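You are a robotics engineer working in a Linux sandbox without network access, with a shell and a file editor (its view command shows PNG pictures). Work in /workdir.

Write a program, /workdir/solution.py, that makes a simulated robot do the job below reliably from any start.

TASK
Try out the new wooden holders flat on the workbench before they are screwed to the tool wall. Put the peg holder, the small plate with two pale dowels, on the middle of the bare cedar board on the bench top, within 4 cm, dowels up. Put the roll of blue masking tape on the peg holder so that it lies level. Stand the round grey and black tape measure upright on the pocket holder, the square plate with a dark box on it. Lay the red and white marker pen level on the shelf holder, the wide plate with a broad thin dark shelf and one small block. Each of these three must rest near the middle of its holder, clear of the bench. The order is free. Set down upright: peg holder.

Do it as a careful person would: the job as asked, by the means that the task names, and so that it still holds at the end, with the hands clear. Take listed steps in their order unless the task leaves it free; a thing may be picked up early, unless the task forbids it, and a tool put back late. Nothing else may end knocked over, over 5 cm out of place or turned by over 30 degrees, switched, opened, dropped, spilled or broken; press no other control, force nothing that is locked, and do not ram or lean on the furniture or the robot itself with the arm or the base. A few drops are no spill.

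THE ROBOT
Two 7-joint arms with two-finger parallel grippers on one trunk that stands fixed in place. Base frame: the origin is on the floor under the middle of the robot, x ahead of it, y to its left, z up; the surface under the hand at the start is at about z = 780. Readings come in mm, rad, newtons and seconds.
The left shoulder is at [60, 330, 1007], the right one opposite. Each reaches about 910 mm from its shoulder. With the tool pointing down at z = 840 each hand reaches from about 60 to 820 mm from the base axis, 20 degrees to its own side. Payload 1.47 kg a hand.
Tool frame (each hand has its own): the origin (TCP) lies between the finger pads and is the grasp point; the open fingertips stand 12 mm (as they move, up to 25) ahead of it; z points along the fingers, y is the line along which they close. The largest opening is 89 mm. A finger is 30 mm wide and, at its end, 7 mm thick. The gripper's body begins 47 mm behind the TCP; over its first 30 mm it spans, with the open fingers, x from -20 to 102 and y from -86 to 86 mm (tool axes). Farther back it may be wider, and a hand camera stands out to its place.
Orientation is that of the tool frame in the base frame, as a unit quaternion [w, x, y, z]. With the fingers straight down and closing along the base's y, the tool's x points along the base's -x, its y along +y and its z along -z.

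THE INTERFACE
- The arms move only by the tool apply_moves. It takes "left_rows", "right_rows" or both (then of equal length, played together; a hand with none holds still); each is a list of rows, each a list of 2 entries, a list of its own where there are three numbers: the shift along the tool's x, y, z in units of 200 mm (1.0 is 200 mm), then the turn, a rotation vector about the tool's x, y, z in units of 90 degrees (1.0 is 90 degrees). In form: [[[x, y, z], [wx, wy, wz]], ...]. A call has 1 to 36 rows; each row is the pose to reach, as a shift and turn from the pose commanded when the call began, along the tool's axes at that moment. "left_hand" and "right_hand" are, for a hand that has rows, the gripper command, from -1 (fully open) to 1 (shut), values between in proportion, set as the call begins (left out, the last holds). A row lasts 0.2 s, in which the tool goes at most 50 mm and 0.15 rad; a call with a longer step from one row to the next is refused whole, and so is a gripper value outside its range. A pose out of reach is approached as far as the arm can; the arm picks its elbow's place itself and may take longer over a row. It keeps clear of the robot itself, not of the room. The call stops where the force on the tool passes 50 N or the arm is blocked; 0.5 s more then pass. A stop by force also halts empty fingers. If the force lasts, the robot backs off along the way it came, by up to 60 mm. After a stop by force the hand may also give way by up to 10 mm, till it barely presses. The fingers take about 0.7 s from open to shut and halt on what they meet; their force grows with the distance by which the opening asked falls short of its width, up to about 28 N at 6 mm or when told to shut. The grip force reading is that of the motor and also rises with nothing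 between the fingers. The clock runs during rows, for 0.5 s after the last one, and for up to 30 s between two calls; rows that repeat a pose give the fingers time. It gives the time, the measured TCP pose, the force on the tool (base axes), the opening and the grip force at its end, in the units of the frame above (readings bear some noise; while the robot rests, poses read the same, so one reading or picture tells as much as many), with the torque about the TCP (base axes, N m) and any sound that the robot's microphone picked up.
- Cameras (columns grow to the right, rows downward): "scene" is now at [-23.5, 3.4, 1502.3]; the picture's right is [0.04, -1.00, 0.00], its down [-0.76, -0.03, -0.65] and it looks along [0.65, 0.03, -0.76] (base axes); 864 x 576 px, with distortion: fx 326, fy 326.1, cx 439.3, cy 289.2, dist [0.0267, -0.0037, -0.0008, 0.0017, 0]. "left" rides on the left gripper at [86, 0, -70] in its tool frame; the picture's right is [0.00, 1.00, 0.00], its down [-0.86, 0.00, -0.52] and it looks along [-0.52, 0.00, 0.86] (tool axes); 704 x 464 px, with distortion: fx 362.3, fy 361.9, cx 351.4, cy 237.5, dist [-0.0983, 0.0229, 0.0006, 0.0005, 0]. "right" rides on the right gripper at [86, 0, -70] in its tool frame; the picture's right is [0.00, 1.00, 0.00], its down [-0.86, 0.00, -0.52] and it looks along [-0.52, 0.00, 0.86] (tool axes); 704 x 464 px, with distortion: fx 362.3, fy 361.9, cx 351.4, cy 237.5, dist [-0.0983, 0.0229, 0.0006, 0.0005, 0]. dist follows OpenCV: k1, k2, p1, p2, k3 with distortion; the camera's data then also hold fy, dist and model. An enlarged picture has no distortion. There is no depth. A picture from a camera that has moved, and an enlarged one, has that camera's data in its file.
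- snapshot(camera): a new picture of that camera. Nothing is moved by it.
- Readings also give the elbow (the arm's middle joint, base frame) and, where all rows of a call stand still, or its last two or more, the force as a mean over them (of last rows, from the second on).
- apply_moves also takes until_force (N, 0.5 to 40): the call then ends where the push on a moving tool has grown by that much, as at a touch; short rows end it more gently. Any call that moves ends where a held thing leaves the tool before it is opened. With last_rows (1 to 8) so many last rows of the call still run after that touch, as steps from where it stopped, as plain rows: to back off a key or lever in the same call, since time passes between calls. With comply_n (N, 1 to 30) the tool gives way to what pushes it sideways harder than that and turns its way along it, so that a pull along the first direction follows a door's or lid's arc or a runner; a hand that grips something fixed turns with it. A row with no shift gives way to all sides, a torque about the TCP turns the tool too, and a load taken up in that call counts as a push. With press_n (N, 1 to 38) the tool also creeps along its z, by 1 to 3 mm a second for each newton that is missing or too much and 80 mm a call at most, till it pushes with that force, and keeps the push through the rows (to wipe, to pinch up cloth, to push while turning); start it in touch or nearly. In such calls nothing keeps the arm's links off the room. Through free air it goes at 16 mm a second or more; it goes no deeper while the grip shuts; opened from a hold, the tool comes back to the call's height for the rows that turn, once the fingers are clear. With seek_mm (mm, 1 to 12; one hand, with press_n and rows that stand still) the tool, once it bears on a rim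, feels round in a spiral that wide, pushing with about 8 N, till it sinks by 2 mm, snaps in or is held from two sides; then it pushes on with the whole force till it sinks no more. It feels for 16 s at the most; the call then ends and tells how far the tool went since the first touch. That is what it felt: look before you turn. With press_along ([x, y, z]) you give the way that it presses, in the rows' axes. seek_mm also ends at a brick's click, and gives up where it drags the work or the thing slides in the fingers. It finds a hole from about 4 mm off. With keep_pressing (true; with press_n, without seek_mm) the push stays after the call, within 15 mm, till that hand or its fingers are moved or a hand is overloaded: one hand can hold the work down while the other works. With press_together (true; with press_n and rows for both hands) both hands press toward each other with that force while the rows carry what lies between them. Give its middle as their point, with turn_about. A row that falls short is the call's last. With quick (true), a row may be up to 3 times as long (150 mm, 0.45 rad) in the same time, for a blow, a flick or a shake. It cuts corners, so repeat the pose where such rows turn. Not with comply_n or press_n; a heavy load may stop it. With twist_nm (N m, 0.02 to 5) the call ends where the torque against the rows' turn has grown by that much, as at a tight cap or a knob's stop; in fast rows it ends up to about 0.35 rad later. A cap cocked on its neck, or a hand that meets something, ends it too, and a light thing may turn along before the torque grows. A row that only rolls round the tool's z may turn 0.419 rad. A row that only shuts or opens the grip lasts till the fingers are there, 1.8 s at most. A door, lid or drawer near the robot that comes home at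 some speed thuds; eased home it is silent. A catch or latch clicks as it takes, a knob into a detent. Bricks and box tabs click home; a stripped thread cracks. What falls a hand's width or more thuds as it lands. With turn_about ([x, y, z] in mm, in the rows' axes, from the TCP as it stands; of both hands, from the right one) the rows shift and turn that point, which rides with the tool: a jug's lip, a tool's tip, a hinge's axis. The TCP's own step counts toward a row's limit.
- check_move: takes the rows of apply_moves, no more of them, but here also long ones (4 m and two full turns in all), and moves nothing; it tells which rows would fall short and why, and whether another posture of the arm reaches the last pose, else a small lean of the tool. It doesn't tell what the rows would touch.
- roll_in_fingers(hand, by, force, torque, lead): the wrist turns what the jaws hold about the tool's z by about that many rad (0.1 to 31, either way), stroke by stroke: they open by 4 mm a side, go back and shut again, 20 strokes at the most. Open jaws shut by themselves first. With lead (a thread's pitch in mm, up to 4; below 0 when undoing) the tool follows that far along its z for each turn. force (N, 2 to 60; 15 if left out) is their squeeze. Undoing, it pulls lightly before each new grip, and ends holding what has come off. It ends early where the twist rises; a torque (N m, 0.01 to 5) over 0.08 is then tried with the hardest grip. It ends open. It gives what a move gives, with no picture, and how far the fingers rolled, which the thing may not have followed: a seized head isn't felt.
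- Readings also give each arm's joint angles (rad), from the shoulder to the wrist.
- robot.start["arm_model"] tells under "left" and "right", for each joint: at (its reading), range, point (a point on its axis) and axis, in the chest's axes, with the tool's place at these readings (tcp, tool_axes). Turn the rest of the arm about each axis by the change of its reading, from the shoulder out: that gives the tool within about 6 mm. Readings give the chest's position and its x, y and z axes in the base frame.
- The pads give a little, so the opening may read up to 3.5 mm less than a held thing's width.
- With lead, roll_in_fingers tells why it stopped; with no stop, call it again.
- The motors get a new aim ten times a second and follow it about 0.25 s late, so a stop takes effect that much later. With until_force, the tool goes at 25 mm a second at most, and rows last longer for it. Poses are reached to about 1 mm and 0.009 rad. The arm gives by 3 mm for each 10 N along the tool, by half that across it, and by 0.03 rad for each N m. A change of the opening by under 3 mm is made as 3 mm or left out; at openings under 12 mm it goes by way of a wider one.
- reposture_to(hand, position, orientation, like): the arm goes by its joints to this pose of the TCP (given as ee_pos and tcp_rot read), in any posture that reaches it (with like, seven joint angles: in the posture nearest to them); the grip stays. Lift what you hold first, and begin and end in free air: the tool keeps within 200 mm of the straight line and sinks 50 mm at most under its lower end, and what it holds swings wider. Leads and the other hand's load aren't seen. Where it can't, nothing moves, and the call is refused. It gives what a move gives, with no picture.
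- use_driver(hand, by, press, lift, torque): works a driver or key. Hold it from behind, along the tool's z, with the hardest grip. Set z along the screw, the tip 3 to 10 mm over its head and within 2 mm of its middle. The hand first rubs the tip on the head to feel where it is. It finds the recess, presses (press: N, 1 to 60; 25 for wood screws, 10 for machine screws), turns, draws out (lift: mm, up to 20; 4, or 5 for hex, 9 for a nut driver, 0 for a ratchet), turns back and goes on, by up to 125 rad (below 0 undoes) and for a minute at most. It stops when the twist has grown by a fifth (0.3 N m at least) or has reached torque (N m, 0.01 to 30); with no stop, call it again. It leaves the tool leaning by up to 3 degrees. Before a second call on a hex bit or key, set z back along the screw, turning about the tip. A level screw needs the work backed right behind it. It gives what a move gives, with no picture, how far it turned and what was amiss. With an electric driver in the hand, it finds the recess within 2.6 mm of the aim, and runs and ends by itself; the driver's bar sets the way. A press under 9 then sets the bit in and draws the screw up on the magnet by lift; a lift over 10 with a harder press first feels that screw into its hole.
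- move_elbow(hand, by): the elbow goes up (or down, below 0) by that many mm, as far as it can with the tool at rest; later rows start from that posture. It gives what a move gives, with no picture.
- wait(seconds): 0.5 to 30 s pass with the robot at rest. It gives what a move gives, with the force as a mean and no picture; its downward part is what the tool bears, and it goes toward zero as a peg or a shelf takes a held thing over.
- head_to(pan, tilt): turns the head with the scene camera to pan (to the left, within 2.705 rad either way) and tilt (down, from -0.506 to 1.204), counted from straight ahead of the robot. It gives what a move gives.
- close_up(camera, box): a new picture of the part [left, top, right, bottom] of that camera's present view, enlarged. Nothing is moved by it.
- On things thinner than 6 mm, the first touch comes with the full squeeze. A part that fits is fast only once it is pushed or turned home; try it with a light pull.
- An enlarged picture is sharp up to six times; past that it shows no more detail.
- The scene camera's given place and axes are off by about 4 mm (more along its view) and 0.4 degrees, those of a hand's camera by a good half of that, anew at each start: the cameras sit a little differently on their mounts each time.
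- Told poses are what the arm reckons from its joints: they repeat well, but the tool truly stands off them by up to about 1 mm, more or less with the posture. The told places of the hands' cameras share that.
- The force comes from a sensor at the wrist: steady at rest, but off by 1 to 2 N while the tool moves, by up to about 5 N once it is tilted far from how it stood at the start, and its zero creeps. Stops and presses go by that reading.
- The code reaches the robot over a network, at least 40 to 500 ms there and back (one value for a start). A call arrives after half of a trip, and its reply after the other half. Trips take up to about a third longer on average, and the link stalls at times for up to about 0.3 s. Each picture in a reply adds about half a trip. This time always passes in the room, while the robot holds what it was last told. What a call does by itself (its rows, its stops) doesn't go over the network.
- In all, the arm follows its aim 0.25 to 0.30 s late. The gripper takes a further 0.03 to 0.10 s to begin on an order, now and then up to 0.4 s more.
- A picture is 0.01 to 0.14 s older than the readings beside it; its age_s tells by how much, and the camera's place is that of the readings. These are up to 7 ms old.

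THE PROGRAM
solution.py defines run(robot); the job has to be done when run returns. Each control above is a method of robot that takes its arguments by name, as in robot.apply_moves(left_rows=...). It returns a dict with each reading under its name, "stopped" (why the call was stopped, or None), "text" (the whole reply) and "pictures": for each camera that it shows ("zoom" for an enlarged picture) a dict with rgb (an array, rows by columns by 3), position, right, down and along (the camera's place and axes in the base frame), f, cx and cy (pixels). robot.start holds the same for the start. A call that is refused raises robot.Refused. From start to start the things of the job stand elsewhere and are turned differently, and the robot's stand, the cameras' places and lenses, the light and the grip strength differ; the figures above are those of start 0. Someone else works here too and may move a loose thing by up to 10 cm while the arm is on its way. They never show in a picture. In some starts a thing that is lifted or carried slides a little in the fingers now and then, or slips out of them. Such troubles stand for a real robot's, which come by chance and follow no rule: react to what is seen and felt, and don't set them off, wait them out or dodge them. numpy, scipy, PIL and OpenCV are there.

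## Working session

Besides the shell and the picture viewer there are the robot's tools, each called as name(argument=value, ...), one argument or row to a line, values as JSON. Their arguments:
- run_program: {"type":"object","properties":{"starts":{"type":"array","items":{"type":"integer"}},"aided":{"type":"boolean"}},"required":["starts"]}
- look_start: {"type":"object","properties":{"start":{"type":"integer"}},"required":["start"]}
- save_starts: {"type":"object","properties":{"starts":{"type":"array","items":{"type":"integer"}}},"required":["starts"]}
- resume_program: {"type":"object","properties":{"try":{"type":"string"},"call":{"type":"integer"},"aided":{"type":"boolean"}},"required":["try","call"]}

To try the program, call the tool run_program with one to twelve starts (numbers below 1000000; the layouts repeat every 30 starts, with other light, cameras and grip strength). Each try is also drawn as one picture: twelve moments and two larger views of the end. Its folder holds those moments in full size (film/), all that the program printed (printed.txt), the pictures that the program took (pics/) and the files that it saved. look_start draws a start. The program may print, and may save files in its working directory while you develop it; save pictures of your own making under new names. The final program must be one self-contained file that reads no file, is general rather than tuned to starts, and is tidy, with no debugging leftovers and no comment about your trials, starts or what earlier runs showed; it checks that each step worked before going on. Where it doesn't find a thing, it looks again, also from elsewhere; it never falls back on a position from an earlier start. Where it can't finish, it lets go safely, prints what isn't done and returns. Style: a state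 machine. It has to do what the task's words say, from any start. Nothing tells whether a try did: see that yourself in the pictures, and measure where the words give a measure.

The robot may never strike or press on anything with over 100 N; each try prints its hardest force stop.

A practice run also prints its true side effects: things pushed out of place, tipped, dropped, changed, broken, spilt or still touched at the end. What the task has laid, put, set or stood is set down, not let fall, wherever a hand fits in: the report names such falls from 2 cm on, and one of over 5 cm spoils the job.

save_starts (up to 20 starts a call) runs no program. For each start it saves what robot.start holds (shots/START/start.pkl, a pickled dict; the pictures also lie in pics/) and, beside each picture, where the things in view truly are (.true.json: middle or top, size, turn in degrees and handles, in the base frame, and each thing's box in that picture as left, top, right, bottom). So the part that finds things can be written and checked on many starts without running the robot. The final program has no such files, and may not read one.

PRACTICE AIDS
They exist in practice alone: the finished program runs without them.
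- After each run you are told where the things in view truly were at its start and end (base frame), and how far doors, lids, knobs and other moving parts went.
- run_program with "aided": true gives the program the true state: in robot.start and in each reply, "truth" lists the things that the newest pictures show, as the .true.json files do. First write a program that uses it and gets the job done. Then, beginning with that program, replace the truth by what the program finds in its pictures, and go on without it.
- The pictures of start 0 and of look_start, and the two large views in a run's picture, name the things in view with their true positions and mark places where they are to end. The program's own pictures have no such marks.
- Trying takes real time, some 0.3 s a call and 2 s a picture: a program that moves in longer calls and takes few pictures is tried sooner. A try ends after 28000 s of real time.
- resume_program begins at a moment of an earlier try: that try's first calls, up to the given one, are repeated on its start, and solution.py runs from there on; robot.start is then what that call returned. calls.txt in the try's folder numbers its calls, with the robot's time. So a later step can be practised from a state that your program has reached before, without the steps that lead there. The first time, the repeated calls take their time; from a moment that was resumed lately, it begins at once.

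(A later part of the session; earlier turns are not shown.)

```bash
cd /workdir && wc -l src/*.py && cat build.sh && ls runs | tail -30 && cat src/00_doc.py src/10_geom.py src/20_shapes.py
```

```text
    6 src/00_doc.py
  104 src/10_geom.py
  264 src/20_shapes.py
   92 src/30_arm.py
  391 src/40_plan.py
  235 src/50_view.py
  203 src/55_find.py
   90 src/60_robot.py
  133 src/70_eyes.py
  320 src/80_job.py
 1838 total
#!/bin/bash
# build.sh [dev files...]
cd /workdir; cat src/*.py > solution.py; for f in "$@"; do cat dev/$f.py >> solution.py; done; python3 -m pyflakes solution.py 2>/dev/null; python3 -c "import ast;ast.parse(open('/workdir/solution.py').read())"; wc -l solution.py
009_start4
009_start5
009_start6
009_start7
009_start8
009_start9
010_start14
010_start15
010_start16
010_start17
010_start18
010_start19
010_start30
010_start32
014_start13
014_start16
014_start17
014_start18
014_start31
014_start33
014_start34
014_start8
015_start13
015_start33
015_start35
015_start37
015_start39
015_start40
015_start42
015_start8
"""Tries out the wooden holders on the workbench.

The peg holder goes on the middle of the cedar board, the roll of masking tape on the peg holder, the tape measure
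on the pocket holder and the marker pen on the shelf holder. Things are found by fitting their shapes to the
cameras' pictures. A state machine (Job) moves them one by one, and looks and feels after each step.
"""
import enum
import functools
import itertools
from dataclasses import dataclass, replace

import cv2
import numpy as np
from scipy.optimize import least_squares
from scipy.spatial import cKDTree
from scipy.spatial.transform import Rotation, Slerp

BENCH = 780.0     # height of the bench top
PLATE = 16.0      # thickness of the holders' plates and of the cedar board
HANDS = ("left", "right")


# ---------------------------------------------------------------------------
# Poses (4 x 4 matrices; mm, and degrees for turns)
# ---------------------------------------------------------------------------

def shift(x=0.0, y=0.0, z=0.0):
    pose = np.eye(4)
    pose[:3, 3] = x, y, z
    return pose


def turn(x=0.0, y=0.0, z=0.0):
    """A turn by the rotation vector (x, y, z)."""
    pose = np.eye(4)
    pose[:3, :3] = cv2.Rodrigues(np.radians([x, y, z]))[0]
    return pose


def inverse(pose):
    return np.linalg.inv(pose)


def carry(pose, points):
    """Points of the pose's own frame, given in the outer frame."""
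    return np.asarray(points, float) @ pose[:3, :3].T + pose[:3, 3]


def unit(v):
    return v / np.maximum(np.linalg.norm(v, axis=-1, keepdims=True), 1e-9)


def rotation_vector(rotation):
    return Rotation.from_matrix(rotation).as_rotvec()


def heading(pose):
    return np.degrees(np.arctan2(pose[1, 0], pose[0, 0]))


def slope(pose, axis=2):
    """Angle between one of the pose's axes and the vertical."""
    return np.degrees(np.arccos(np.clip(pose[2, axis], -1, 1)))


def distance(a, b):
    return np.linalg.norm(a[:3, 3] - b[:3, 3])


def sideways(a, b):
    """Distance between two poses, seen from above."""
    return np.linalg.norm(a[:2, 3] - b[:2, 3])


def angle_between(a, b):
    return np.degrees(np.linalg.norm(rotation_vector(a[:3, :3].T @ b[:3, :3])))


def yaw_between(a, b):
    """That part of the turn from one pose to the other which is about the vertical."""
    whole = b[:3, :3] @ a[:3, :3].T
    return np.degrees(np.arctan2(whole[1, 0] - whole[0, 1], whole[0, 0] + whole[1, 1]))


def raised(pose, z):
    return shift(z=z - pose[2, 3]) @ pose


def line(a, b, steps, spin=0.0):
    """Poses after a up to b; spin (+-360) takes the turn about the vertical the other way round."""
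    t = np.arange(1, steps + 1)[:, None] / steps
    yaw = yaw_between(a, b)
    rest = rotation_vector((turn(z=-yaw) @ b)[:3, :3] @ a[:3, :3].T)
    about_vertical = Rotation.from_rotvec(t * [0, 0, np.radians(yaw + spin)])
    poses = np.tile(np.eye(4), (steps, 1, 1))
    poses[:, :3, :3] = (about_vertical * Rotation.from_rotvec(t * rest)).as_matrix() @ a[:3, :3]
    poses[:, :3, 3] = a[:3, 3] + t * (b[:3, 3] - a[:3, 3])
    return poses


def evenly(poses, mm, degrees):
    """Poses along the chain of poses, after its first, in equal steps of at most so many mm and degrees."""
    poses = np.array(poses)
    ends = np.cumsum([0] + [max(distance(a, b) / mm, angle_between(a, b) / degrees, 1e-6)
                            for a, b in zip(poses, poses[1:])])
    marks = np.linspace(0, ends[-1], int(np.ceil(ends[-1])) + 1)[1:]
    steps = np.tile(np.eye(4), (len(marks), 1, 1))
    steps[:, :3, :3] = Slerp(ends, Rotation.from_matrix(poses[:, :3, :3]))(marks).as_matrix()
    steps[:, :3, 3] = np.transpose([np.interp(marks, ends, poses[:, axis, 3]) for axis in range(3)])
    return steps


# ---------------------------------------------------------------------------
# Shapes of the things
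# ---------------------------------------------------------------------------

# Mean and spread of each colour's tone: brightness, warmth and redness, relative to the bench top.
TONES = {
    "bench": ((-0.1, 0.0, 0.0), (0.35, 0.06, 0.028)),
    "cedar": ((-0.2, 0.26, 0.06), (0.25, 0.085, 0.035)),
    "plate": ((-0.35, 0.21, 0.07), (0.3, 0.08, 0.03)),
    "red plate": ((-0.68, 0.13, 0.133), (0.36, 0.095, 0.038)),
    "dark wood": ((-0.87, 0.02, 0.177), (0.36, 0.08, 0.037)),
    "pale wood": ((-0.1, 0.1, 0.0), (0.38, 0.075, 0.032)),
    "blue": ((-0.65, -0.98, 0.05), (0.5, 0.19, 0.11)),
    "black": ((-1.1, -0.33, 0.01), (0.45, 0.1, 0.045)),
    "grey": ((-0.5, -0.34, 0.025), (0.45, 0.08, 0.04)),
    "white": ((0.15, -0.21, 0.04), (0.33, 0.07, 0.045)),
    "red": ((-0.6, 0.19, 0.62), (0.5, 0.17, 0.15)),
}
COLOURS = [*TONES, None]
GOLDEN = (5 ** 0.5 - 1) / 2


class Prism:
    """A convex outline (anticlockwise) drawn out along the z axis of its frame."""

    def __init__(self, outline, z0, z1, colour, frame=np.eye(4), solid=True, rims=(0, 1), sides=True):
        self.outline = np.asarray(outline, float)
        self.levels, self.colour, self.frame = (z0, z1), colour, frame
        self.solid, self.rims, self.sides = solid, rims, sides
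        self.runs = np.roll(self.outline, -1, 0) - self.outline
        self.outward = unit(np.c_[self.runs[:, 1], -self.runs[:, 0], np.zeros(len(self.runs))])
        normals = np.vstack([self.outward, [0, 0, -1], [0, 0, 1]])
        offsets = np.r_[(self.outward[:, :2] * self.outline).sum(1), -z0, z1]
        self.normals = normals @ frame[:3, :3].T
        self.offsets = offsets + self.normals @ frame[:3, 3]
        self.corners = carry(frame, [(*xy, z) for xy in self.outline for z in self.levels])

    def border(self, step):
        """Evenly spaced points round the outline, and the side that each lies on."""
        ends = np.r_[0, np.cumsum(np.linalg.norm(self.runs, axis=1))]
        count = max(8, round(ends[-1] / step))
        along = (np.arange(count) + 0.5) * ends[-1] / count
        side = np.searchsorted(ends, along) - 1
        share = (along - ends[side]) / np.diff(ends)[side]
        return self.outline[side] + self.runs[side] * share[:, None], side

    def spaced(self, low, high, step):
        count = max(1, round((high - low) / step))
        return low + (np.arange(count) + 0.5) * (high - low) / count

    def faces(self, step):
        """Points on the faces, with their normals."""
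        border, side = self.border(step)
        rows = [(*xy, z, *self.outward[s]) for xy, s in zip(border, side) for z in self.spaced(*self.levels, step)]
        low, high = self.outline.min(0), self.outline.max(0)
        for xy in itertools.product(self.spaced(low[0], high[0], step), self.spaced(low[1], high[1], step)):
            if (((xy - self.outline) * self.outward[:, :2]).sum(1) < 0).all():
                rows += [(*xy, self.levels[0], 0, 0, -1), (*xy, self.levels[1], 0, 0, 1)]
        return self.placed(np.array(rows))

    def edges(self, step):
        """Points on the edges: place, direction, the two faces' normals; and whether the edge is sharp."""
        border, side = self.border(step)
        rows, sharp = [], []
        for rim in self.rims:
            rows += [(*xy, self.levels[rim], *unit(self.runs[s]), 0, *self.outward[s], 0, 0, 2 * rim - 1)
                     for xy, s in zip(border, side)]
        sharp += [True] * len(rows)
        for corner in range(len(self.outline) if self.sides else 0):
            before, after = self.outward[corner - 1], self.outward[corner]
            for z in self.spaced(*self.levels, step):
                rows.append((*self.outline[corner], z, 0, 0, 1, *before, *after))
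                sharp.append(before @ after < 0.5)
        return self.placed(np.array(rows).reshape(-1, 12)), np.array(sharp, bool)

    def placed(self, rows):
        vectors = rows.reshape(len(rows), rows.shape[1] // 3, 3) @ self.frame[:3, :3].T
        vectors[:, 0] += self.frame[:3, 3]
        return vectors


def block(x0, x1, y0, y1, z0, z1, colour, **options):
    return Prism([(x0, y0), (x1, y0), (x1, y1), (x0, y1)], z0, z1, colour, **options)


def arc(radius, degrees):
    return radius * np.c_[np.cos(np.radians(degrees)), np.sin(np.radians(degrees))]


def rod(radius, z0, z1, colour, frame=np.eye(4), corners=16, **options):
    return Prism(arc(radius, np.arange(corners) * 360 / corners), z0, z1, colour, frame, **options)


def screw(x, y):
    return rod(4.5, PLATE, 50, None, shift(x, y), 8, rims=(), sides=False)


class Shape:
    """A rigid thing made of prisms, sampled for the planner and for the fit to pictures."""

    def __init__(self, parts, step=5.0, bore=0.0, rounding=0.7):
        self.solids = [part for part in parts if part.solid]
        faces = [part.faces(step) for part in self.solids]
        colours = np.repeat([COLOURS.index(part.colour) for part in self.solids], [len(each) for each in faces])
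        faces = np.concatenate(faces)
        colours[np.linalg.norm(faces[:, 0, :2], axis=1) < bore] = COLOURS.index(None)
        outer = ~self.contains(faces[:, 0] + 0.5 * faces[:, 1])
        self.faces, self.face_colours = faces[outer], colours[outer]
        edges, sharp = zip(*(part.edges(step) for part in parts))
        colours = np.repeat([COLOURS.index(part.colour) for part in parts], [len(each) for each in edges])
        edges, sharp = np.concatenate(edges), np.concatenate(sharp)
        outer = ~self.contains(edges[:, 0] + 0.5 * unit(edges[:, 2] + edges[:, 3]), -0.2)
        self.edges, self.sharp, self.edge_colours = edges[outer], sharp[outer], colours[outer]
        self.points = np.vstack([self.faces[:, 0], self.edges[self.sharp, 0]])
        self.edges[self.sharp, 0] -= rounding * unit(self.edges[self.sharp, 2] + self.edges[self.sharp, 3])
        self.centre = (self.points.min(0) + self.points.max(0)) / 2
        self.radius = np.linalg.norm(self.points - self.centre, axis=1).max()

    def shown_faces(self, eye, most):
        """Indices of face points that show from the eye, spread evenly over the picture."""
        facing = np.maximum((unit(eye - self.faces[:, 0]) * self.faces[:, 1]).sum(1) - 0.1, 0)
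        facing[self.face_colours == COLOURS.index(None)] = 0
        facing /= np.sqrt(np.bincount(self.face_colours, facing) + 1)[self.face_colours]
        total = np.cumsum(facing)
        chosen = np.searchsorted(total, total[-1] * np.sort(np.arange(1, most + 1) * GOLDEN % 1))
        return chosen[~self.hides(eye, self.faces[chosen, 0] + 0.4 * self.faces[chosen, 1])]

    def shown_edges(self, eye, most):
        """Indices of edge points that show from the eye."""
        facing = ((eye - self.edges[:, :1]) * self.edges[:, 2:]).sum(2) > 0
        chosen = np.flatnonzero((facing[:, 0] != facing[:, 1]) | (facing.all(1) & self.sharp))
        chosen = chosen[::len(chosen) // most + 1]
        place, _, one, other = self.edges[chosen].transpose(1, 0, 2)
        return chosen[~self.hides(eye, place + 0.5 * unit(one + other), -0.3)]

    def outline(self, eye, most, gap):
        """Points on the outline as the eye sees it, points that lie outside it by the gap, and the colours within."""
        chosen = self.shown_edges(eye, most)
        place, along, one, other = self.edges[chosen].transpose(1, 0, 2)
        across = unit(np.cross(along, place - eye))
        outside = place + gap * across * np.sign((across * (one + other)).sum(1, keepdims=True))
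        free = ~self.hides(eye, 2 * outside - eye, gap / 2)
        return place[free], outside[free], self.edge_colours[chosen[free]]

    def bodies(self, pose):
        return [carry(pose, part.corners) for part in self.solids]

    def contains(self, points, margin=0.0):
        inside = np.zeros(len(points), bool)
        for part in self.solids:
            inside |= (points @ part.normals.T < part.offsets + margin).all(1)
        return inside

    def hides(self, eye, points, grown=0.0):
        """Whether the sight line from the eye to each point passes through the shape."""
        hidden = np.zeros(len(points), bool)
        rays = points - eye
        for part in self.solids:
            rate = rays @ part.normals.T
            with np.errstate(divide="ignore", invalid="ignore"):
                reach = (part.offsets + grown - part.normals @ eye) / rate
            enter = np.where(rate < 0, reach, 0).max(1)
            leave = np.where(rate >= 0, reach, 1).min(1)
            hidden |= enter < np.minimum(leave, 1)
        return hidden


# Holders and the board have their origin under the plate's middle; the three loose things at their own middle.
DOWELS = [shift(x, 1, PLATE) @ turn(x=-8) for x in (-33, 33)]
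DOWEL_LENGTH = 76.0
BOX_TOP = 76.0
ALONG_X, ALONG_Y = turn(y=90), turn(x=90)
SHAPES = {
    "cedar board": Shape(
        [block(-150, 150, -69, 55, 0, PLATE, "cedar"), block(-150, 150, 55, 69, 0, PLATE, "pale wood")], 8),
    "peg holder": Shape(
        [block(-85, 85, -35, 35, 0, PLATE, "plate"), screw(-68, 0), screw(68, 0)]
        + [rod(6, 0, DOWEL_LENGTH, "pale wood", dowel) for dowel in DOWELS]),
    "pocket holder": Shape(
        [block(-65, 65, -65, 65, 0, PLATE, "plate"), block(-55, 55, -59, 5, BOX_TOP - 10, BOX_TOP, "dark wood"),
         block(-55, 55, -59, -47, PLATE, BOX_TOP - 10, "dark wood", rims=(0,)),
         block(-55, -43, -47, 5, PLATE, BOX_TOP - 10, "dark wood", rims=(0,)),
         block(43, 55, -47, 5, PLATE, BOX_TOP - 10, "dark wood", rims=(0,))]),
    "shelf holder": Shape(
        [block(-55, 55, -85, 85, 0, PLATE, "red plate"), block(-50, 50, 19.5, 36.5, PLATE, 86, "dark wood"),
         block(-50, 50, 36.5, 46.5, 74, 86, "dark wood"), block(-12, 12, -67, -43, PLATE, 46, "dark wood"),
         screw(0, -18), screw(0, 66)]),
    "masking tape": Shape(
        [Prism(np.vstack([arc(56, [a, a + 20]), arc(38.5, [a + 20, a])]), -12.3, 12.3, "blue", rims=(), sides=False)
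         for a in range(0, 360, 20)]
        + [rod(56, -12.3, 12.3, "blue", corners=48, solid=False),
           rod(41, -12.3, 12.3, "blue", corners=48, solid=False, sides=False)], bore=42, rounding=0),
    "tape measure": Shape(
        [Prism(np.vstack([[(-35, -30), (-32, -33.5), (32, -33.5), (35, -30)], arc(34, range(0, 181, 15))]),
               -15.5, 15.5, "black", ALONG_Y),
         rod(28, -18, 18, "grey", ALONG_Y, 24)], 4, rounding=0.35),
    "marker pen": Shape(
        [rod(8.4, -67.5, -60, "red", ALONG_X), rod(8.5, -60, 19, "white", ALONG_X),
         rod(9, 19, 67.5, "red", ALONG_X)], 4, rounding=0),
}


HAND_CAMERA = (86, 0, -70)      # in the tool frame
FINGER_BOXES, BODY_BOXES = slice(0, 3), slice(3, None)
# Straight pieces of a wide open finger's outline as the hand's camera sees it, in the tool frame.
PAD_OUTLINE = [((-15.5, 44.5, -22), (-15.5, 44.5, 7)), ((-12, 44.5, 11), (12, 44.5, 11)),
               ((14.5, 46.5, 10.3), (14.5, 49.5, 10.3)), ((15.5, 51, 7), (15.5, 51, -8))]


@functools.lru_cache(maxsize=None)
def gripper_boxes(gap):
    """The hand as boxes (x0, x1, y0, y1, z0, z1) in the tool frame; each has a twin at -y."""
    half = gap / 2
    tip = fingertip(gap)
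    corner_y = np.interp(gap, [0, 18, 33, 89], [52, 60, 67, 87])
    corner_z = np.interp(gap, [0, 18, 33, 89], [-35, -39, -44, -62])
    link_y, link_z = (half + 18 + corner_y) / 2, (tip - 43 + corner_z) / 2
    return np.array([
        (-16, 16, half, half + 7, tip - 41, tip - 2), (-13, 13, half, half + 7, tip - 2, tip),      # pad
        (-9, 9, half + 7, half + 14, tip - 43, tip - 7),                                          # finger
        (-14, 14, min(half + 4, 20), half + 18, -50, tip - 41),                                     # inner link
        (-7, 7, half, link_y, -90, tip - 45), (-7, 7, half, corner_y, -90, (link_z + corner_z) / 2),  # outer link
        (-23, 23, 0, 51, -80, -45), (-31, 31, 0, 51, -115, -80), (-38, 38, 0, 53, -200, -115),      # body
        (-55, -30, 0, 17, -117, -78),
        (75, 110, 0, 16, -98, -62), (30, 80, 0, 5, -130, -85)])                                     # camera


def fingertip(gap):
    """How far the fingertips stand ahead of the tool's origin."""
    return np.interp(gap, [0, 33, 60, 89], [25.5, 25, 21, 13])


def gripper_clearance(tool, gap, points, parts=slice(None)):
    """Smallest distance from the hand, or from some of its boxes, to any of the points (30 at the most)."""
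    local = carry(inverse(tool), points)
    local[:, 1] = np.abs(local[:, 1])
    boxes = gripper_boxes(gap)[parts]
    low, high = boxes[:, 0::2], boxes[:, 1::2]
    local = local[((local > low.min(0) - 30) & (local < high.max(0) + 30)).all(1)]
    outside = np.maximum(low[:, None] - local, local - high[:, None])
    apart = np.linalg.norm(np.maximum(outside, 0), axis=2) + np.minimum(outside.max(2), 0)
    return apart.min(initial=30.0)


def gripper_lowest(tool, gap, parts=slice(None)):
    """Height of the lowest corner of the hand, or of some of its boxes."""
    boxes = gripper_boxes(gap)[parts]
    up = tool[2, :3] * [1, -np.sign(tool[2, 1]), 1]
    return tool[2, 3] + np.minimum(boxes[:, 0::2] * up, boxes[:, 1::2] * up).sum(1).min()


def finger_bodies(tool, gap):
    """Corner points of those boxes of the hand that its camera can see."""
    return [carry(tool, list(itertools.product(box[0:2], side * box[2:4], box[4:6])))
            for box in gripper_boxes(gap)[:7] for side in (-1, 1)]


@functools.lru_cache(maxsize=None)
def gripper_points(gap):
    """Points on the hand's forward faces, in the tool frame."""
    return np.array([(x, side * y, z1) for x0, x1, y0, y1, _, z1 in gripper_boxes(gap)
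                     for x in np.linspace(x0, x1, 3) for y in np.linspace(y0, y1, 3) for side in (-1, 1)])
```

```bash
cd /workdir && cat src/30_arm.py src/40_plan.py
```

```text
# ---------------------------------------------------------------------------
# Arm kinematics (q is a batch of postures)
# ---------------------------------------------------------------------------

class Arm:
    LIMIT_MARGIN = 0.15
    PARKED = np.array([[-0.75, -0.75, 0.0, 2.3, 0.0, 1.55, 0.0]])

    def __init__(self, model, chest):
        self.at = np.array(model["at"])
        self.low, self.high = np.array(model["range"]).T
        self.points = np.array(model["point"]) + chest
        self.axes = unit(np.array(model["axis"]))
        self.crosses = [np.cross(np.eye(3), axis) for axis in self.axes]
        self.tool = shift(*(np.array(model["tcp"]) + chest))
        self.tool[:3, :3] = Rotation.from_matrix(np.array(model["tool_axes"]).T).as_matrix()
        self.shoulder, elbow, wrist = self.points[[0, 3, 4]]
        self.length = np.linalg.norm(elbow - self.shoulder) + np.linalg.norm(wrist - elbow)
        wrist = carry(inverse(self.tool), wrist)
        self.wrist_back, self.wrist_aside = -wrist[2], np.hypot(*wrist[:2])

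    def forward(self, q):
        """The tool's poses, and a point on each joint's axis with that axis."""
        rotation, offset = np.tile(np.eye(3), (len(q), 1, 1)), np.zeros((len(q), 3))
        points, axes = [], []
        for joint, cross in enumerate(self.crosses):
            points.append(rotation @ self.points[joint] + offset)
            axes.append(rotation @ self.axes[joint])
            by = (q[:, joint] - self.at[joint])[:, None, None]
            rotation = rotation @ (np.eye(3) + np.sin(by) * cross + (1 - np.cos(by)) * (cross @ cross))
            offset = points[-1] - rotation @ self.points[joint]
        moved = np.tile(np.eye(4), (len(q), 1, 1))
        moved[:, :3, :3], moved[:, :3, 3] = rotation, offset
        return moved @ self.tool, np.stack(points, 1), np.stack(axes, 1)

    def pose(self, posture):
        return self.forward(posture[None])[0][0]

    def step(self, q, goals, drift=None):
        """The smallest joint step toward the goals, and how far (mm) the tool is from them."""
        tool, points, axes = self.forward(q)
        error = np.c_[(goals[:, :3, 3] - tool[:, :3, 3]) / 300,
                      rotation_vector(goals[:, :3, :3] @ tool[:, :3, :3].transpose(0, 2, 1))]
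        columns = np.concatenate([np.cross(axes, tool[:, None, :3, 3] - points) / 300, axes], 2)
        jacobian = columns.transpose(0, 2, 1)
        drift = np.zeros_like(q) if drift is None else drift
        wanted = error[..., None] - jacobian @ drift[..., None]
        change = (columns @ np.linalg.solve(jacobian @ columns + 5e-4 * np.eye(6), wanted))[..., 0] + drift
        change /= np.maximum(1, np.abs(change).max(1, keepdims=True) / 0.4)
        return q + change, 300 * np.linalg.norm(error, axis=1)

    def natural(self, goals):
        """Elbow-up postures for the goals, with the last joint's angle left unwrapped."""
        out = goals[:, :3, 3] - self.wrist_back * goals[:, :3, 2] - self.shoulder
        q = np.tile([0.0, 0.2, 0.0, 1.6, 0.0, 1.3, 0.0], (len(goals), 1))
        q[:, 0] = np.arctan2(out[:, 1], out[:, 0]) * self.axes[0, 2]
        tool, _, axes = self.forward(q)
        q[:, 6] = (rotation_vector(goals[:, :3, :3] @ tool[:, :3, :3].transpose(0, 2, 1)) * axes[:, 6]).sum(1)
        for remaining in range(30, 0, -1):
            q, _ = self.step(q, goals, -0.3 * q * [0, 0, remaining > 6, 0, 0, 0, 0])
        q[:, 6] = (q[:, 6] + np.pi) % (2 * np.pi) - np.pi
        return q

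    def follow(self, q, paths):
        """Postures along paths of poses as the robot takes them, and whether each path can be followed."""
        postures, good = [], np.ones(len(q), bool)
        for goals in paths.transpose(1, 0, 2, 3):
            before = q
            for _ in range(3):
                q, miss = self.step(q, goals)
            good &= (miss < 3) & (np.abs(q - before).max(1) < 0.9)
            good &= ((q > self.low + self.LIMIT_MARGIN) & (q < self.high - self.LIMIT_MARGIN)).all(1)
            postures.append(q)
        return np.stack(postures, 1), good

    def spare_reach(self, pose):
        """By how much the arm could stretch further at this pose."""
        back = self.shoulder - pose[:3, 3] + self.wrist_back * pose[:3, 2]
        along = back @ pose[:3, 2]
        return self.length - np.hypot(along, np.sqrt(back @ back - along ** 2) - self.wrist_aside)

    def links(self, posture):
        """Points along the middle of the arm, from the elbow to the flange."""
        tool, points, _ = self.forward(posture[None])
        chain = [points[0, 3], points[0, 4], carry(tool[0], [0, 0, -self.wrist_back]), points[0, 6]]
        return np.vstack([np.linspace(a, b, count) for a, b, count in zip(chain, chain[1:], (10, 3, 3))])

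    def parked_points(self):
        """Points along the whole arm as it waits."""
        return np.vstack([self.shoulder, self.links(self.PARKED[0]), self.pose(self.PARKED[0])[:3, 3]])


# ---------------------------------------------------------------------------
# Planning: where to take a thing, where to set it down, and the way between
# ---------------------------------------------------------------------------

HOLDER_OF = {"marker pen": "shelf holder", "tape measure": "pocket holder",
             "peg holder": "cedar board", "masking tape": "peg holder"}
FINGERS_DOWN = turn(x=180)
HOVER = 110.0          # how far back the hand stands to look at its work
TRANSIT = 965.0        # lowest point of an empty hand that changes its posture
HEADROOM = 45.0        # under a carried thing, which may slide down in the fingers
RING_ENTRY = 42.0      # the roll comes down this far from the peg holder's middle, round a dowel and its screw
RING_REST = 32.0       # and is then slid in to here, where its bore meets that screw
# A load that has slid this far in the fingers is set down and taken anew.
MOST_SLIDE = {"marker pen": 7, "tape measure": 22, "peg holder": 20, "masking tape": 8}
# How high over its holder's origin each thing rests, and how far from the middle it may.
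SEATS = {"marker pen": (PLATE + 9, 34), "tape measure": (BOX_TOP + 33.5, 30),
         "peg holder": (PLATE, 30), "masking tape": (PLATE + 12.3, 42)}
# Attitudes in which a fallen thing may be laid down when it can't be stood up in one go.
LYING = {"tape measure": [turn(x=90), turn(x=-90), turn(y=102), turn(y=-102)],
         "peg holder": [turn(x=-108), turn(x=118)]}


def standing(name, attitude, x, y, floor):
    """The pose in which the thing, turned to this attitude, stands with its middle over (x, y)."""
    shape = SHAPES[name]
    middle = carry(attitude, shape.centre)
    return shift(x - middle[0], y - middle[1], floor - carry(attitude, shape.points)[:, 2].min()) @ attitude


class Bench:
    """What is known of the things on the bench."""

    def __init__(self, poses=(), clutter=np.zeros((0, 3))):
        self.poses, self.clutter = dict(poses), clutter

    def others(self, name):
        return {other: pose for other, pose in self.poses.items() if other != name}

    def obstacles(self, without):
        return np.vstack([self.clutter] + [carry(pose, SHAPES[name].points)
                                           for name, pose in self.others(without).items()])

    def on_holder(self, name):
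        """The thing's pose in the frame of its holder; far off if one of them hasn't been found."""
        if name in self.poses and HOLDER_OF[name] in self.poses:
            return inverse(self.poses[HOLDER_OF[name]]) @ self.poses[name]
        return shift(z=1000)

    def seated(self, name):
        """Whether the thing rests on its holder as the task asks."""
        pose, (height, reach) = self.on_holder(name), SEATS[name]
        tilt = {"marker pen": abs(90 - slope(pose, 0)), "masking tape": 90 - abs(90 - slope(pose))}
        return abs(pose[2, 3] - height) < 6 and np.hypot(*pose[:2, 3]) < reach and tilt.get(name, slope(pose)) < 6

    def update(self, name, pose):
        """Takes a thing's new pose; what is seated on it goes along."""
        for rider, holder in HOLDER_OF.items():
            if holder == name and self.seated(rider):
                self.update(rider, pose @ self.on_holder(rider))
        self.poses[name] = pose


class HeightMap:
    """Height of the highest obstacle near each place on the bench."""
    CELL, CORNER, SIZE = 5.0, np.array([0.0, -900.0]), np.array([240, 360])

    def __init__(self, points, spread):
        grid = np.full(self.SIZE, BENCH, np.float32)
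        np.maximum.at(grid, self.cells(points), points[:, 2])
        width = 2 * round(spread / self.CELL) + 1
        self.grid = cv2.dilate(grid, cv2.getStructuringElement(cv2.MORPH_ELLIPSE, (width, width)))

    def cells(self, points):
        return tuple(np.clip((points[:, :2] - self.CORNER) / self.CELL, 0, self.SIZE - 1).astype(int).T)

    def at(self, points):
        return self.grid[self.cells(points)]


@dataclass
class Grasp:
    tool: np.ndarray        # the tool's pose, in the thing's frame
    width: float            # of the thing between the pads
    opening: float          # of the fingers on the way in
    cost: float = 0.0
    skew: float = 0.0       # the closing fingers turn the thing by this much

    def held(self):
        """The thing's pose in the tool frame once the fingers are shut."""
        pivot = shift(*carry(self.tool, [0, 0, 20]))
        return inverse(self.tool) @ pivot @ turn(z=self.skew) @ inverse(pivot)

    def slide(self, held):
        """How far the thing, now at this pose in the tool frame, has slid toward the fingertips."""
        return carry(held @ inverse(self.held()), [0, 0, 18])[2] - 18


@dataclass
class Plan:
    hand: str
    grasp: Grasp
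    pick: np.ndarray            # the tool's pose where the carrying begins
    place: np.ndarray           # the tool's pose at the set-down
    goal: np.ndarray            # the thing's pose there
    spin: float
    cost: float
    start: np.ndarray           # the arm's posture at the pick
    above: np.ndarray = None    # and high over it
    way: np.ndarray = None      # the tool's poses from above the pick to above the place


def marker_grasp(spot, lean, roll, skew, camera):
    """Across the barrel, the pads beginning at the spot and reaching almost down to what it lies on."""
    tool = turn(x=roll) @ turn(y=lean) @ turn(z=camera) @ FINGERS_DOWN
    for opening in (28, 34, 44, 54, 64, 74) if roll else (34, 44, 54, 64, 74):
        under = max(-gripper_lowest(tool, gap, FINGER_BOXES) for gap in (18, opening))
        sunk = shift(*(tool[:3, 2] * (under - 7.6) / tool[2, 2])) @ tool
        x, _, z = min(carry(sunk, [[-16, 0, 25], [16, 0, 25]]), key=lambda corner: corner[0])
        first = x - z * np.tan(np.radians(lean)) if z < 0 else x + z / np.tan(np.radians(max(lean, 1)))
        pose = shift(spot + 8) @ turn(z=skew) @ shift(-8 - first) @ sunk
        if min(gripper_clearance(pose @ shift(z=-back), opening, SHAPES["marker pen"].points)
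               for back in (0, 8, 16)) > 4.5:
            return Grasp(pose, 18, opening, (roll / 9) ** 2 + abs(skew) / 7, skew)
    return None


def marker_grasps(at_end):
    """At its end the fingers stay outside the shelf holder's narrow slot; other grasps serve to fetch it nearer."""
    if at_end:
        choices = (42,), (8, 16, 25, 35), (0, -8, 8), (0,)
    else:
        choices = (-14, 15, 36), (0, 15, 30, 42, 52), (0, -8, 8, -15, 15), (0, -15, 15, -28, 28, -42, 42)
    grasps = []
    for spot, lean, roll, skew, camera in itertools.product(*choices, (0, 180)):
        grasp = None if skew and lean < 30 else marker_grasp(spot, lean, roll, skew, camera)
        if grasp:
            cost = grasp.cost + (0 if at_end else (spot + 14) / 40)
            grasps += [replace(grasp, tool=turn(z=end) @ grasp.tool, cost=cost) for end in (0, 180)]
    return grasps


def tape_measure_grasps():
    """Across its two discs; or, when it lies on one, end to end or from top to bottom."""
    grasps = [Grasp(turn(y=lean) @ turn(z=camera) @ shift(z=-2) @ FINGERS_DOWN, 35, 64, min(abs(lean) / 30, 2))
              for lean in range(-180, 180, 15) for camera in (0, 180)]
    for side, camera, back in itertools.product((-1, 1), (-90, 90), (8, 14)):
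        hand = turn(z=camera) @ shift(z=back) @ FINGERS_DOWN
        grasps += [Grasp(shift(z=-10) @ turn(x=side * lean) @ hand, 70, 89, 3 + back / 9)
                   for lean in (35, 45, 55, 65, 90)]
        grasps.append(Grasp(turn(x=side * 90) @ turn(z=90) @ hand, 67, 89, 4 + back / 9))
    return grasps


def peg_holder_grasps():
    """By the upper half of one dowel; or lower down and aslant, to stand it up from lying."""
    ways = [(14, swing, lean, abs(swing) / 25) for swing in (0, -30, 30, -60, 60, 90) for lean in (-8, 8, -30, 30)]
    ways += [(down, 0, lean, 3) for down in (14, 28, 40) for lean in (-54, -42, 42, 54)]
    return [Grasp(dowel @ shift(z=DOWEL_LENGTH - down) @ turn(z=side + swing) @ turn(y=lean) @ FINGERS_DOWN,
                  12, 36, cost)
            for dowel in DOWELS for side in (-90, 90) for down, swing, lean, cost in ways]


def masking_tape_grasps():
    """By its wall, leaning along it so that the knuckles pass beside the dowel."""
    return [Grasp(turn(z=way) @ shift(0, 47, up) @ turn(y=side * lean) @ turn(z=camera) @ shift(z=25) @ FINGERS_DOWN,
                  18, 40)
            for way in range(0, 360, 30) for lean, up in ((18, -2), (26, -2), (42, 1)) for side in (-1, 1)
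            for camera in (0, 180)]


@functools.lru_cache(maxsize=None)
def grasps_for(name, to_holder):
    if name == "marker pen":
        return marker_grasps(to_holder)
    return {"tape measure": tape_measure_grasps, "peg holder": peg_holder_grasps,
            "masking tape": masking_tape_grasps}[name]()


def holder_goals(name, held, holder):
    """Poses in which the thing may end on its holder, each with a cost."""
    if name == "marker pen":
        end = np.sign(inverse(held)[0, 3])
        goals = [(shift(0, 2.5) @ turn(z=way) @ shift(end * out), (out / 14) ** 2)
                 for way in (0, 180) for out in (6, 11, 16, 21, 26)]
    elif name == "tape measure":
        goals = [(shift(0, -14 - abs(swing) / 9) @ turn(z=way + swing), abs(swing) / 15)
                 for way in (0, 180) for swing in (0, -20, 20, -50, 50, 90)]
    elif name == "peg holder":
        goals = [(turn(z=way + swing), (swing / 30) ** 2) for way in (0, 180) for swing in (0, -20, 20, -50, 50, 90)]
    else:
        goals = [(shift(side * RING_ENTRY, 1) @ turn(z=way), 0) for side in (-1, 1) for way in range(0, 360, 15)]
    return [(holder @ shift(z=SEATS[name][0]) @ pose, cost) for pose, cost in goals]


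def hover(pose):
    return pose @ shift(z=-HOVER)


class Planner:
    """Plans the moving of one thing, with all the others as obstacles."""
    MOST_LEAN = 66.0
    LEAST_CLEARANCE = 2.5
    BATCH, BATCHES = 40, 8

    def __init__(self, arms, bench, name):
        self.arms, self.bench, self.name = arms, bench, name
        self.obstacles = bench.obstacles(name)
        self.tree = cKDTree(self.obstacles)
        self.heights = HeightMap(self.obstacles, 25)
        self.known_costs = {}
        self.own_parts = {hand: cKDTree(np.vstack([arms[hand].shoulder, arms[other].parked_points()]))
                          for hand, other in (HANDS, HANDS[::-1])}

    def pose_cost(self, hand, tool, gap, thing):
        """Cost of a tool pose at the thing's pose, from its lean, reach and room; infinite if it can't be."""
        spare = self.arms[hand].spare_reach(tool)
        lean = 180 - slope(tool)
        if spare < 6 or lean > self.MOST_LEAN or self.own_parts[hand].query(carry(tool, [0, 0, -300]))[0] < 200:
            return np.inf
        key = (np.round(tool * [50, 50, 50, 1]).astype(int).tobytes(), gap)
        if key not in self.known_costs:
            self.known_costs[key] = self.room_cost(tool, gap, carry(thing, SHAPES[self.name].points)[:, 2].min())
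        return self.known_costs[key] + (lean / 35) ** 2 + (max(0, 50 - spare) / 25) ** 2

    def room_cost(self, tool, gap, floor):
        """The fingers may come right down to the floor, on which the thing stands; all else keeps its distance."""
        room = gripper_lowest(tool, gap, BODY_BOXES) - BENCH - 5
        if room < self.LEAST_CLEARANCE or gripper_lowest(tool, gap, FINGER_BOXES) < floor - 0.5:
            return np.inf
        near = self.obstacles[self.tree.query_ball_point(carry(tool, [0, 0, -60]), 220)]
        high, low = near[near[:, 2] > floor + 1.5], near[near[:, 2] <= floor + 1.5]
        room = min(room, gripper_clearance(tool, gap, high), gripper_clearance(tool, gap, low, BODY_BOXES) - 5)
        if room >= self.LEAST_CLEARANCE:
            passing = [tool @ shift(z=-back) for back in (20, 45, 80)] + [shift(z=up) @ tool for up in (20, 45)]
            room = min(room, *(gripper_clearance(pose, gap, high) for pose in passing))
        return np.inf if room < self.LEAST_CLEARANCE else (max(0, 18 - room) / 7) ** 2

    def free_goals(self):
        """Poses on bare places, each with a cost: upright, or for a fallen thing also lying handier than it does."""
        lying = LYING.get(self.name, []) if slope(self.bench.poses[self.name]) > 30 else []
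        goals = []
        for (spot, cost), way in itertools.product(self.free_spots(), range(0, 360, 30)):
            upright, *others = (standing(self.name, turn(z=way) @ each, *spot) for each in [np.eye(4), *lying])
            goals += [(upright, cost)] + [(goal, cost + 4 + self.righting_cost(goal)) for goal in others]
        return [(goal, cost) for goal, cost in goals if np.isfinite(cost)]

    def righting_cost(self, thing):
        """Cost of the best pick by which the thing could be stood up from this pose."""
        return min(self.pose_cost(hand, thing @ grasp.tool, grasp.opening, thing) for hand in HANDS
                   for grasp in grasps_for(self.name, True) if 180 - slope(grasp.tool) < 62)

    def free_spots(self):
        """Bare places, on the bench or the board, within easy reach of the hand nearest to the thing's holder."""
        holder = self.bench.poses.get(HOLDER_OF[self.name], self.bench.poses[self.name])[:3, 3]
        shoulder = min((arm.shoulder for arm in self.arms.values()), key=lambda at: np.linalg.norm(at - holder))
        front = min(pose[0, 3] for pose in self.bench.poses.values())
        spots = [(x, y, BENCH) for x in np.arange(front + 40, 760, 25) for y in range(-250, 400, 25)]
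        if "cedar board" in self.bench.poses:
            spots += [tuple(carry(self.bench.poses["cedar board"], [x, 0, PLATE])) for x in (0, -50, 50)]
        spots = np.reshape(spots, (-1, 3))
        around = HeightMap(self.obstacles, SHAPES[self.name].radius + 15)
        reach = np.linalg.norm(spots[:, :2] - shoulder[:2], axis=1)
        costs = (np.maximum(0, reach - 540) / 60) ** 2 + np.abs(spots[:, 1] - shoulder[1] / 4) / 150
        costs[around.at(spots) > spots[:, 2] + 4] = np.inf
        chosen = []
        for index in np.argsort(costs):
            if costs[index] < 9 and all(np.linalg.norm(spots[index] - spot) > 70 for spot, _ in chosen):
                chosen.append((spots[index], costs[index]))
        return chosen[:3]

    def set_downs(self, hand, pick, start, grasp, held, goals):
        """Plans that carry the held thing from the pick to one of the goals, or without them to its holder."""
        if goals is None:
            goals = holder_goals(self.name, held, self.bench.poses[HOLDER_OF[self.name]])
        in_thing = inverse(held)
        plans = []
        for goal, cost in goals:
            place = goal @ in_thing
            cost += self.pose_cost(hand, place, min(grasp.width + 9, 89), goal)
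            if np.isfinite(cost):
                yaw = yaw_between(pick, place)
                cost += sideways(pick, place) / 1000
                plans += [Plan(hand, grasp, pick, place, goal, spin, cost + abs(yaw + spin) / 120, start)
                          for spin in (0.0, -360 * np.sign(yaw)) if abs(yaw + spin) < 290]
        return plans

    def picks(self, hand, to_holder, avoid):
        """The hand's best grasps that the arm can get to: each with its cost, and the postures at and above it."""
        arm, thing = self.arms[hand], self.bench.poses[self.name]
        ranked = []
        for grasp in grasps_for(self.name, to_holder):
            pick = thing @ grasp.tool
            failures = sum(distance(other, pick) < 25 and angle_between(other, pick) < 25 for other in avoid)
            cost = grasp.cost + self.pose_cost(hand, pick, grasp.opening, thing) + 4 * failures
            if np.isfinite(cost) and failures < 3:
                ranked.append((cost, grasp, pick))
        if not ranked:
            return []
        costs, grasps, picks = zip(*sorted(ranked, key=lambda each: each[0])[:self.BATCH])
        starts = arm.natural(np.array(picks))
        ways = [np.vstack([line(pick, hover(pick), 3), line(hover(pick), transit_pose(arm, hover(pick)), 5)])
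                for pick in picks]
        postures, good = arm.follow(starts, np.array(ways))
        return [(grasp, cost, start, way[-1])
                for grasp, cost, start, way, ok in zip(grasps, costs, starts, postures, good)
                if ok and all(self.links_clear(hand, q) for q in (start, way[2], way[-1]))]

    def transfer(self, goals=None, avoid=()):
        """The best way to pick the thing up and set it down, or None. Picks near those to avoid cost more."""
        plans = []
        for hand in HANDS:
            for grasp, cost, start, above in self.picks(hand, goals is None, avoid):
                pick = self.bench.poses[self.name] @ grasp.tool
                plans += [replace(plan, cost=plan.cost + cost, above=above)
                          for plan in self.set_downs(hand, pick, start, grasp, grasp.held(), goals)]
        return self.first_feasible(plans)

    def onward(self, hand, tool, posture, grasp, held, goals):
        """The best way to set down what the hand holds, from where the hand is, or None."""
        return self.first_feasible(self.set_downs(hand, tool, posture, grasp, held, goals), held)

    def viewpoints(self, scene_eye):
        """Hands and postures for a close look at the thing: at its broad side, and across the scene camera's view."""
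        pose = self.bench.poses[self.name]
        middle, broad_side = carry(pose, SHAPES[self.name].centre), pose[:3, 1]
        choices = []
        for hand, way, back in itertools.product(HANDS, range(0, 360, 30), (50, 130, 210)):
            tool = shift(*middle[:2], max(TRANSIT + 20, middle[2] + 150)) @ turn(z=way) @ shift(back) @ FINGERS_DOWN
            sight_line = np.linspace(middle, carry(tool, HAND_CAMERA), 20)[3:]
            sight = unit(middle - sight_line[-1])
            cost = 8 * max(0, sight @ unit(middle - scene_eye) - 0.75) - abs(sight @ broad_side) + abs(back - 130) / 200
            cost += (self.heights.at(sight_line) > sight_line[:, 2]).mean() * 5
            if 40 < self.arms[hand].spare_reach(tool) < 400 and tool[0, 3] > 280:
                choices.append((cost, hand, tool))
        for _, hand, tool in sorted(choices, key=lambda choice: choice[0]):
            arm = self.arms[hand]
            postures, good = arm.follow(arm.natural(tool[None]), tool[None, None])
            if good[0] and self.links_clear(hand, postures[0, 0]):
                yield hand, postures[0, 0]

    def first_feasible(self, plans, held=None):
        plans = sorted(plans, key=lambda plan: plan.cost)[:self.BATCH * self.BATCHES]
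        for first in range(0, len(plans), self.BATCH):
            batch = plans[first:first + self.BATCH]
            good = [plan for hand in HANDS for plan in self.feasible(hand, [p for p in batch if p.hand == hand], held)]
            if good:
                return min(good, key=lambda plan: plan.cost)
        return None

    def feasible(self, hand, plans, held):
        """Those plans whose whole way the arm can follow."""
        if not plans:
            return []
        for plan in plans:
            plan.way = self.carrying_way(plan, plan.grasp.held() if held is None else held)
        ways = [np.vstack([line(plan.pick, plan.way[0], 3), plan.way[1:], line(plan.way[-1], plan.place, 3),
                           line(plan.place, hover(plan.place), 3)]) for plan in plans]
        postures, good = self.arms[hand].follow(np.array([plan.start for plan in plans]), np.array(ways))
        return [plan for plan, ok, way in zip(plans, good, postures)
                if ok and all(self.links_clear(hand, q) for q in (*way[2::5], way[-4], way[-1]))]

    def links_clear(self, hand, posture):
        """Whether the arm keeps its elbow up, and clear of the bench, the things and the robot itself."""
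        arm = self.arms[hand]
        links = arm.links(posture)
        return (links[0, 2] > arm.shoulder[2] - 90 and abs(links[0, 1]) < 600 and links[:, 2].min() > BENCH + 75
                and self.tree.query(links)[0].min() > 65 and self.own_parts[hand].query(links)[0].min() > 160)

    def carrying_way(self, plan, held):
        """Poses from above the pick to above the place, each as low as lets hand and load pass well over all near."""
        load = np.vstack([carry(held, SHAPES[self.name].points[::7]), gripper_points(plan.grasp.width)])
        way = np.vstack([[raised(plan.pick, 0)], line(raised(plan.pick, 0), raised(plan.place, 0), 20, plan.spin)])
        swept = load @ way[:, :3, :3].transpose(0, 2, 1) + way[:, None, :3, 3]
        under = self.heights.at(swept.reshape(-1, 3)).reshape(len(way), -1)
        needed = (under - swept[..., 2]).max(1) + HEADROOM
        needed[0] = max(needed[0], plan.pick[2, 3])
        along = np.r_[0, np.cumsum(np.linalg.norm(np.diff(swept, axis=0), axis=2).max(1))]
        way[:, 2, 3] = (needed - np.maximum(np.abs(along[:, None] - along) - along[1], 0) / 2).max(1)
        return way


def transit_pose(arm, pose):
    """A pose above the given one, high over everything and well within reach."""
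    pose = shift(z=max(0, TRANSIT - gripper_lowest(pose, 89))) @ pose
    inward = unit((arm.shoulder - pose[:3, 3]) * [1, 1, 0])
    for _ in range(30):
        if arm.spare_reach(pose) < 60:
            pose = shift(*(10 * inward)) @ pose
    return pose
```

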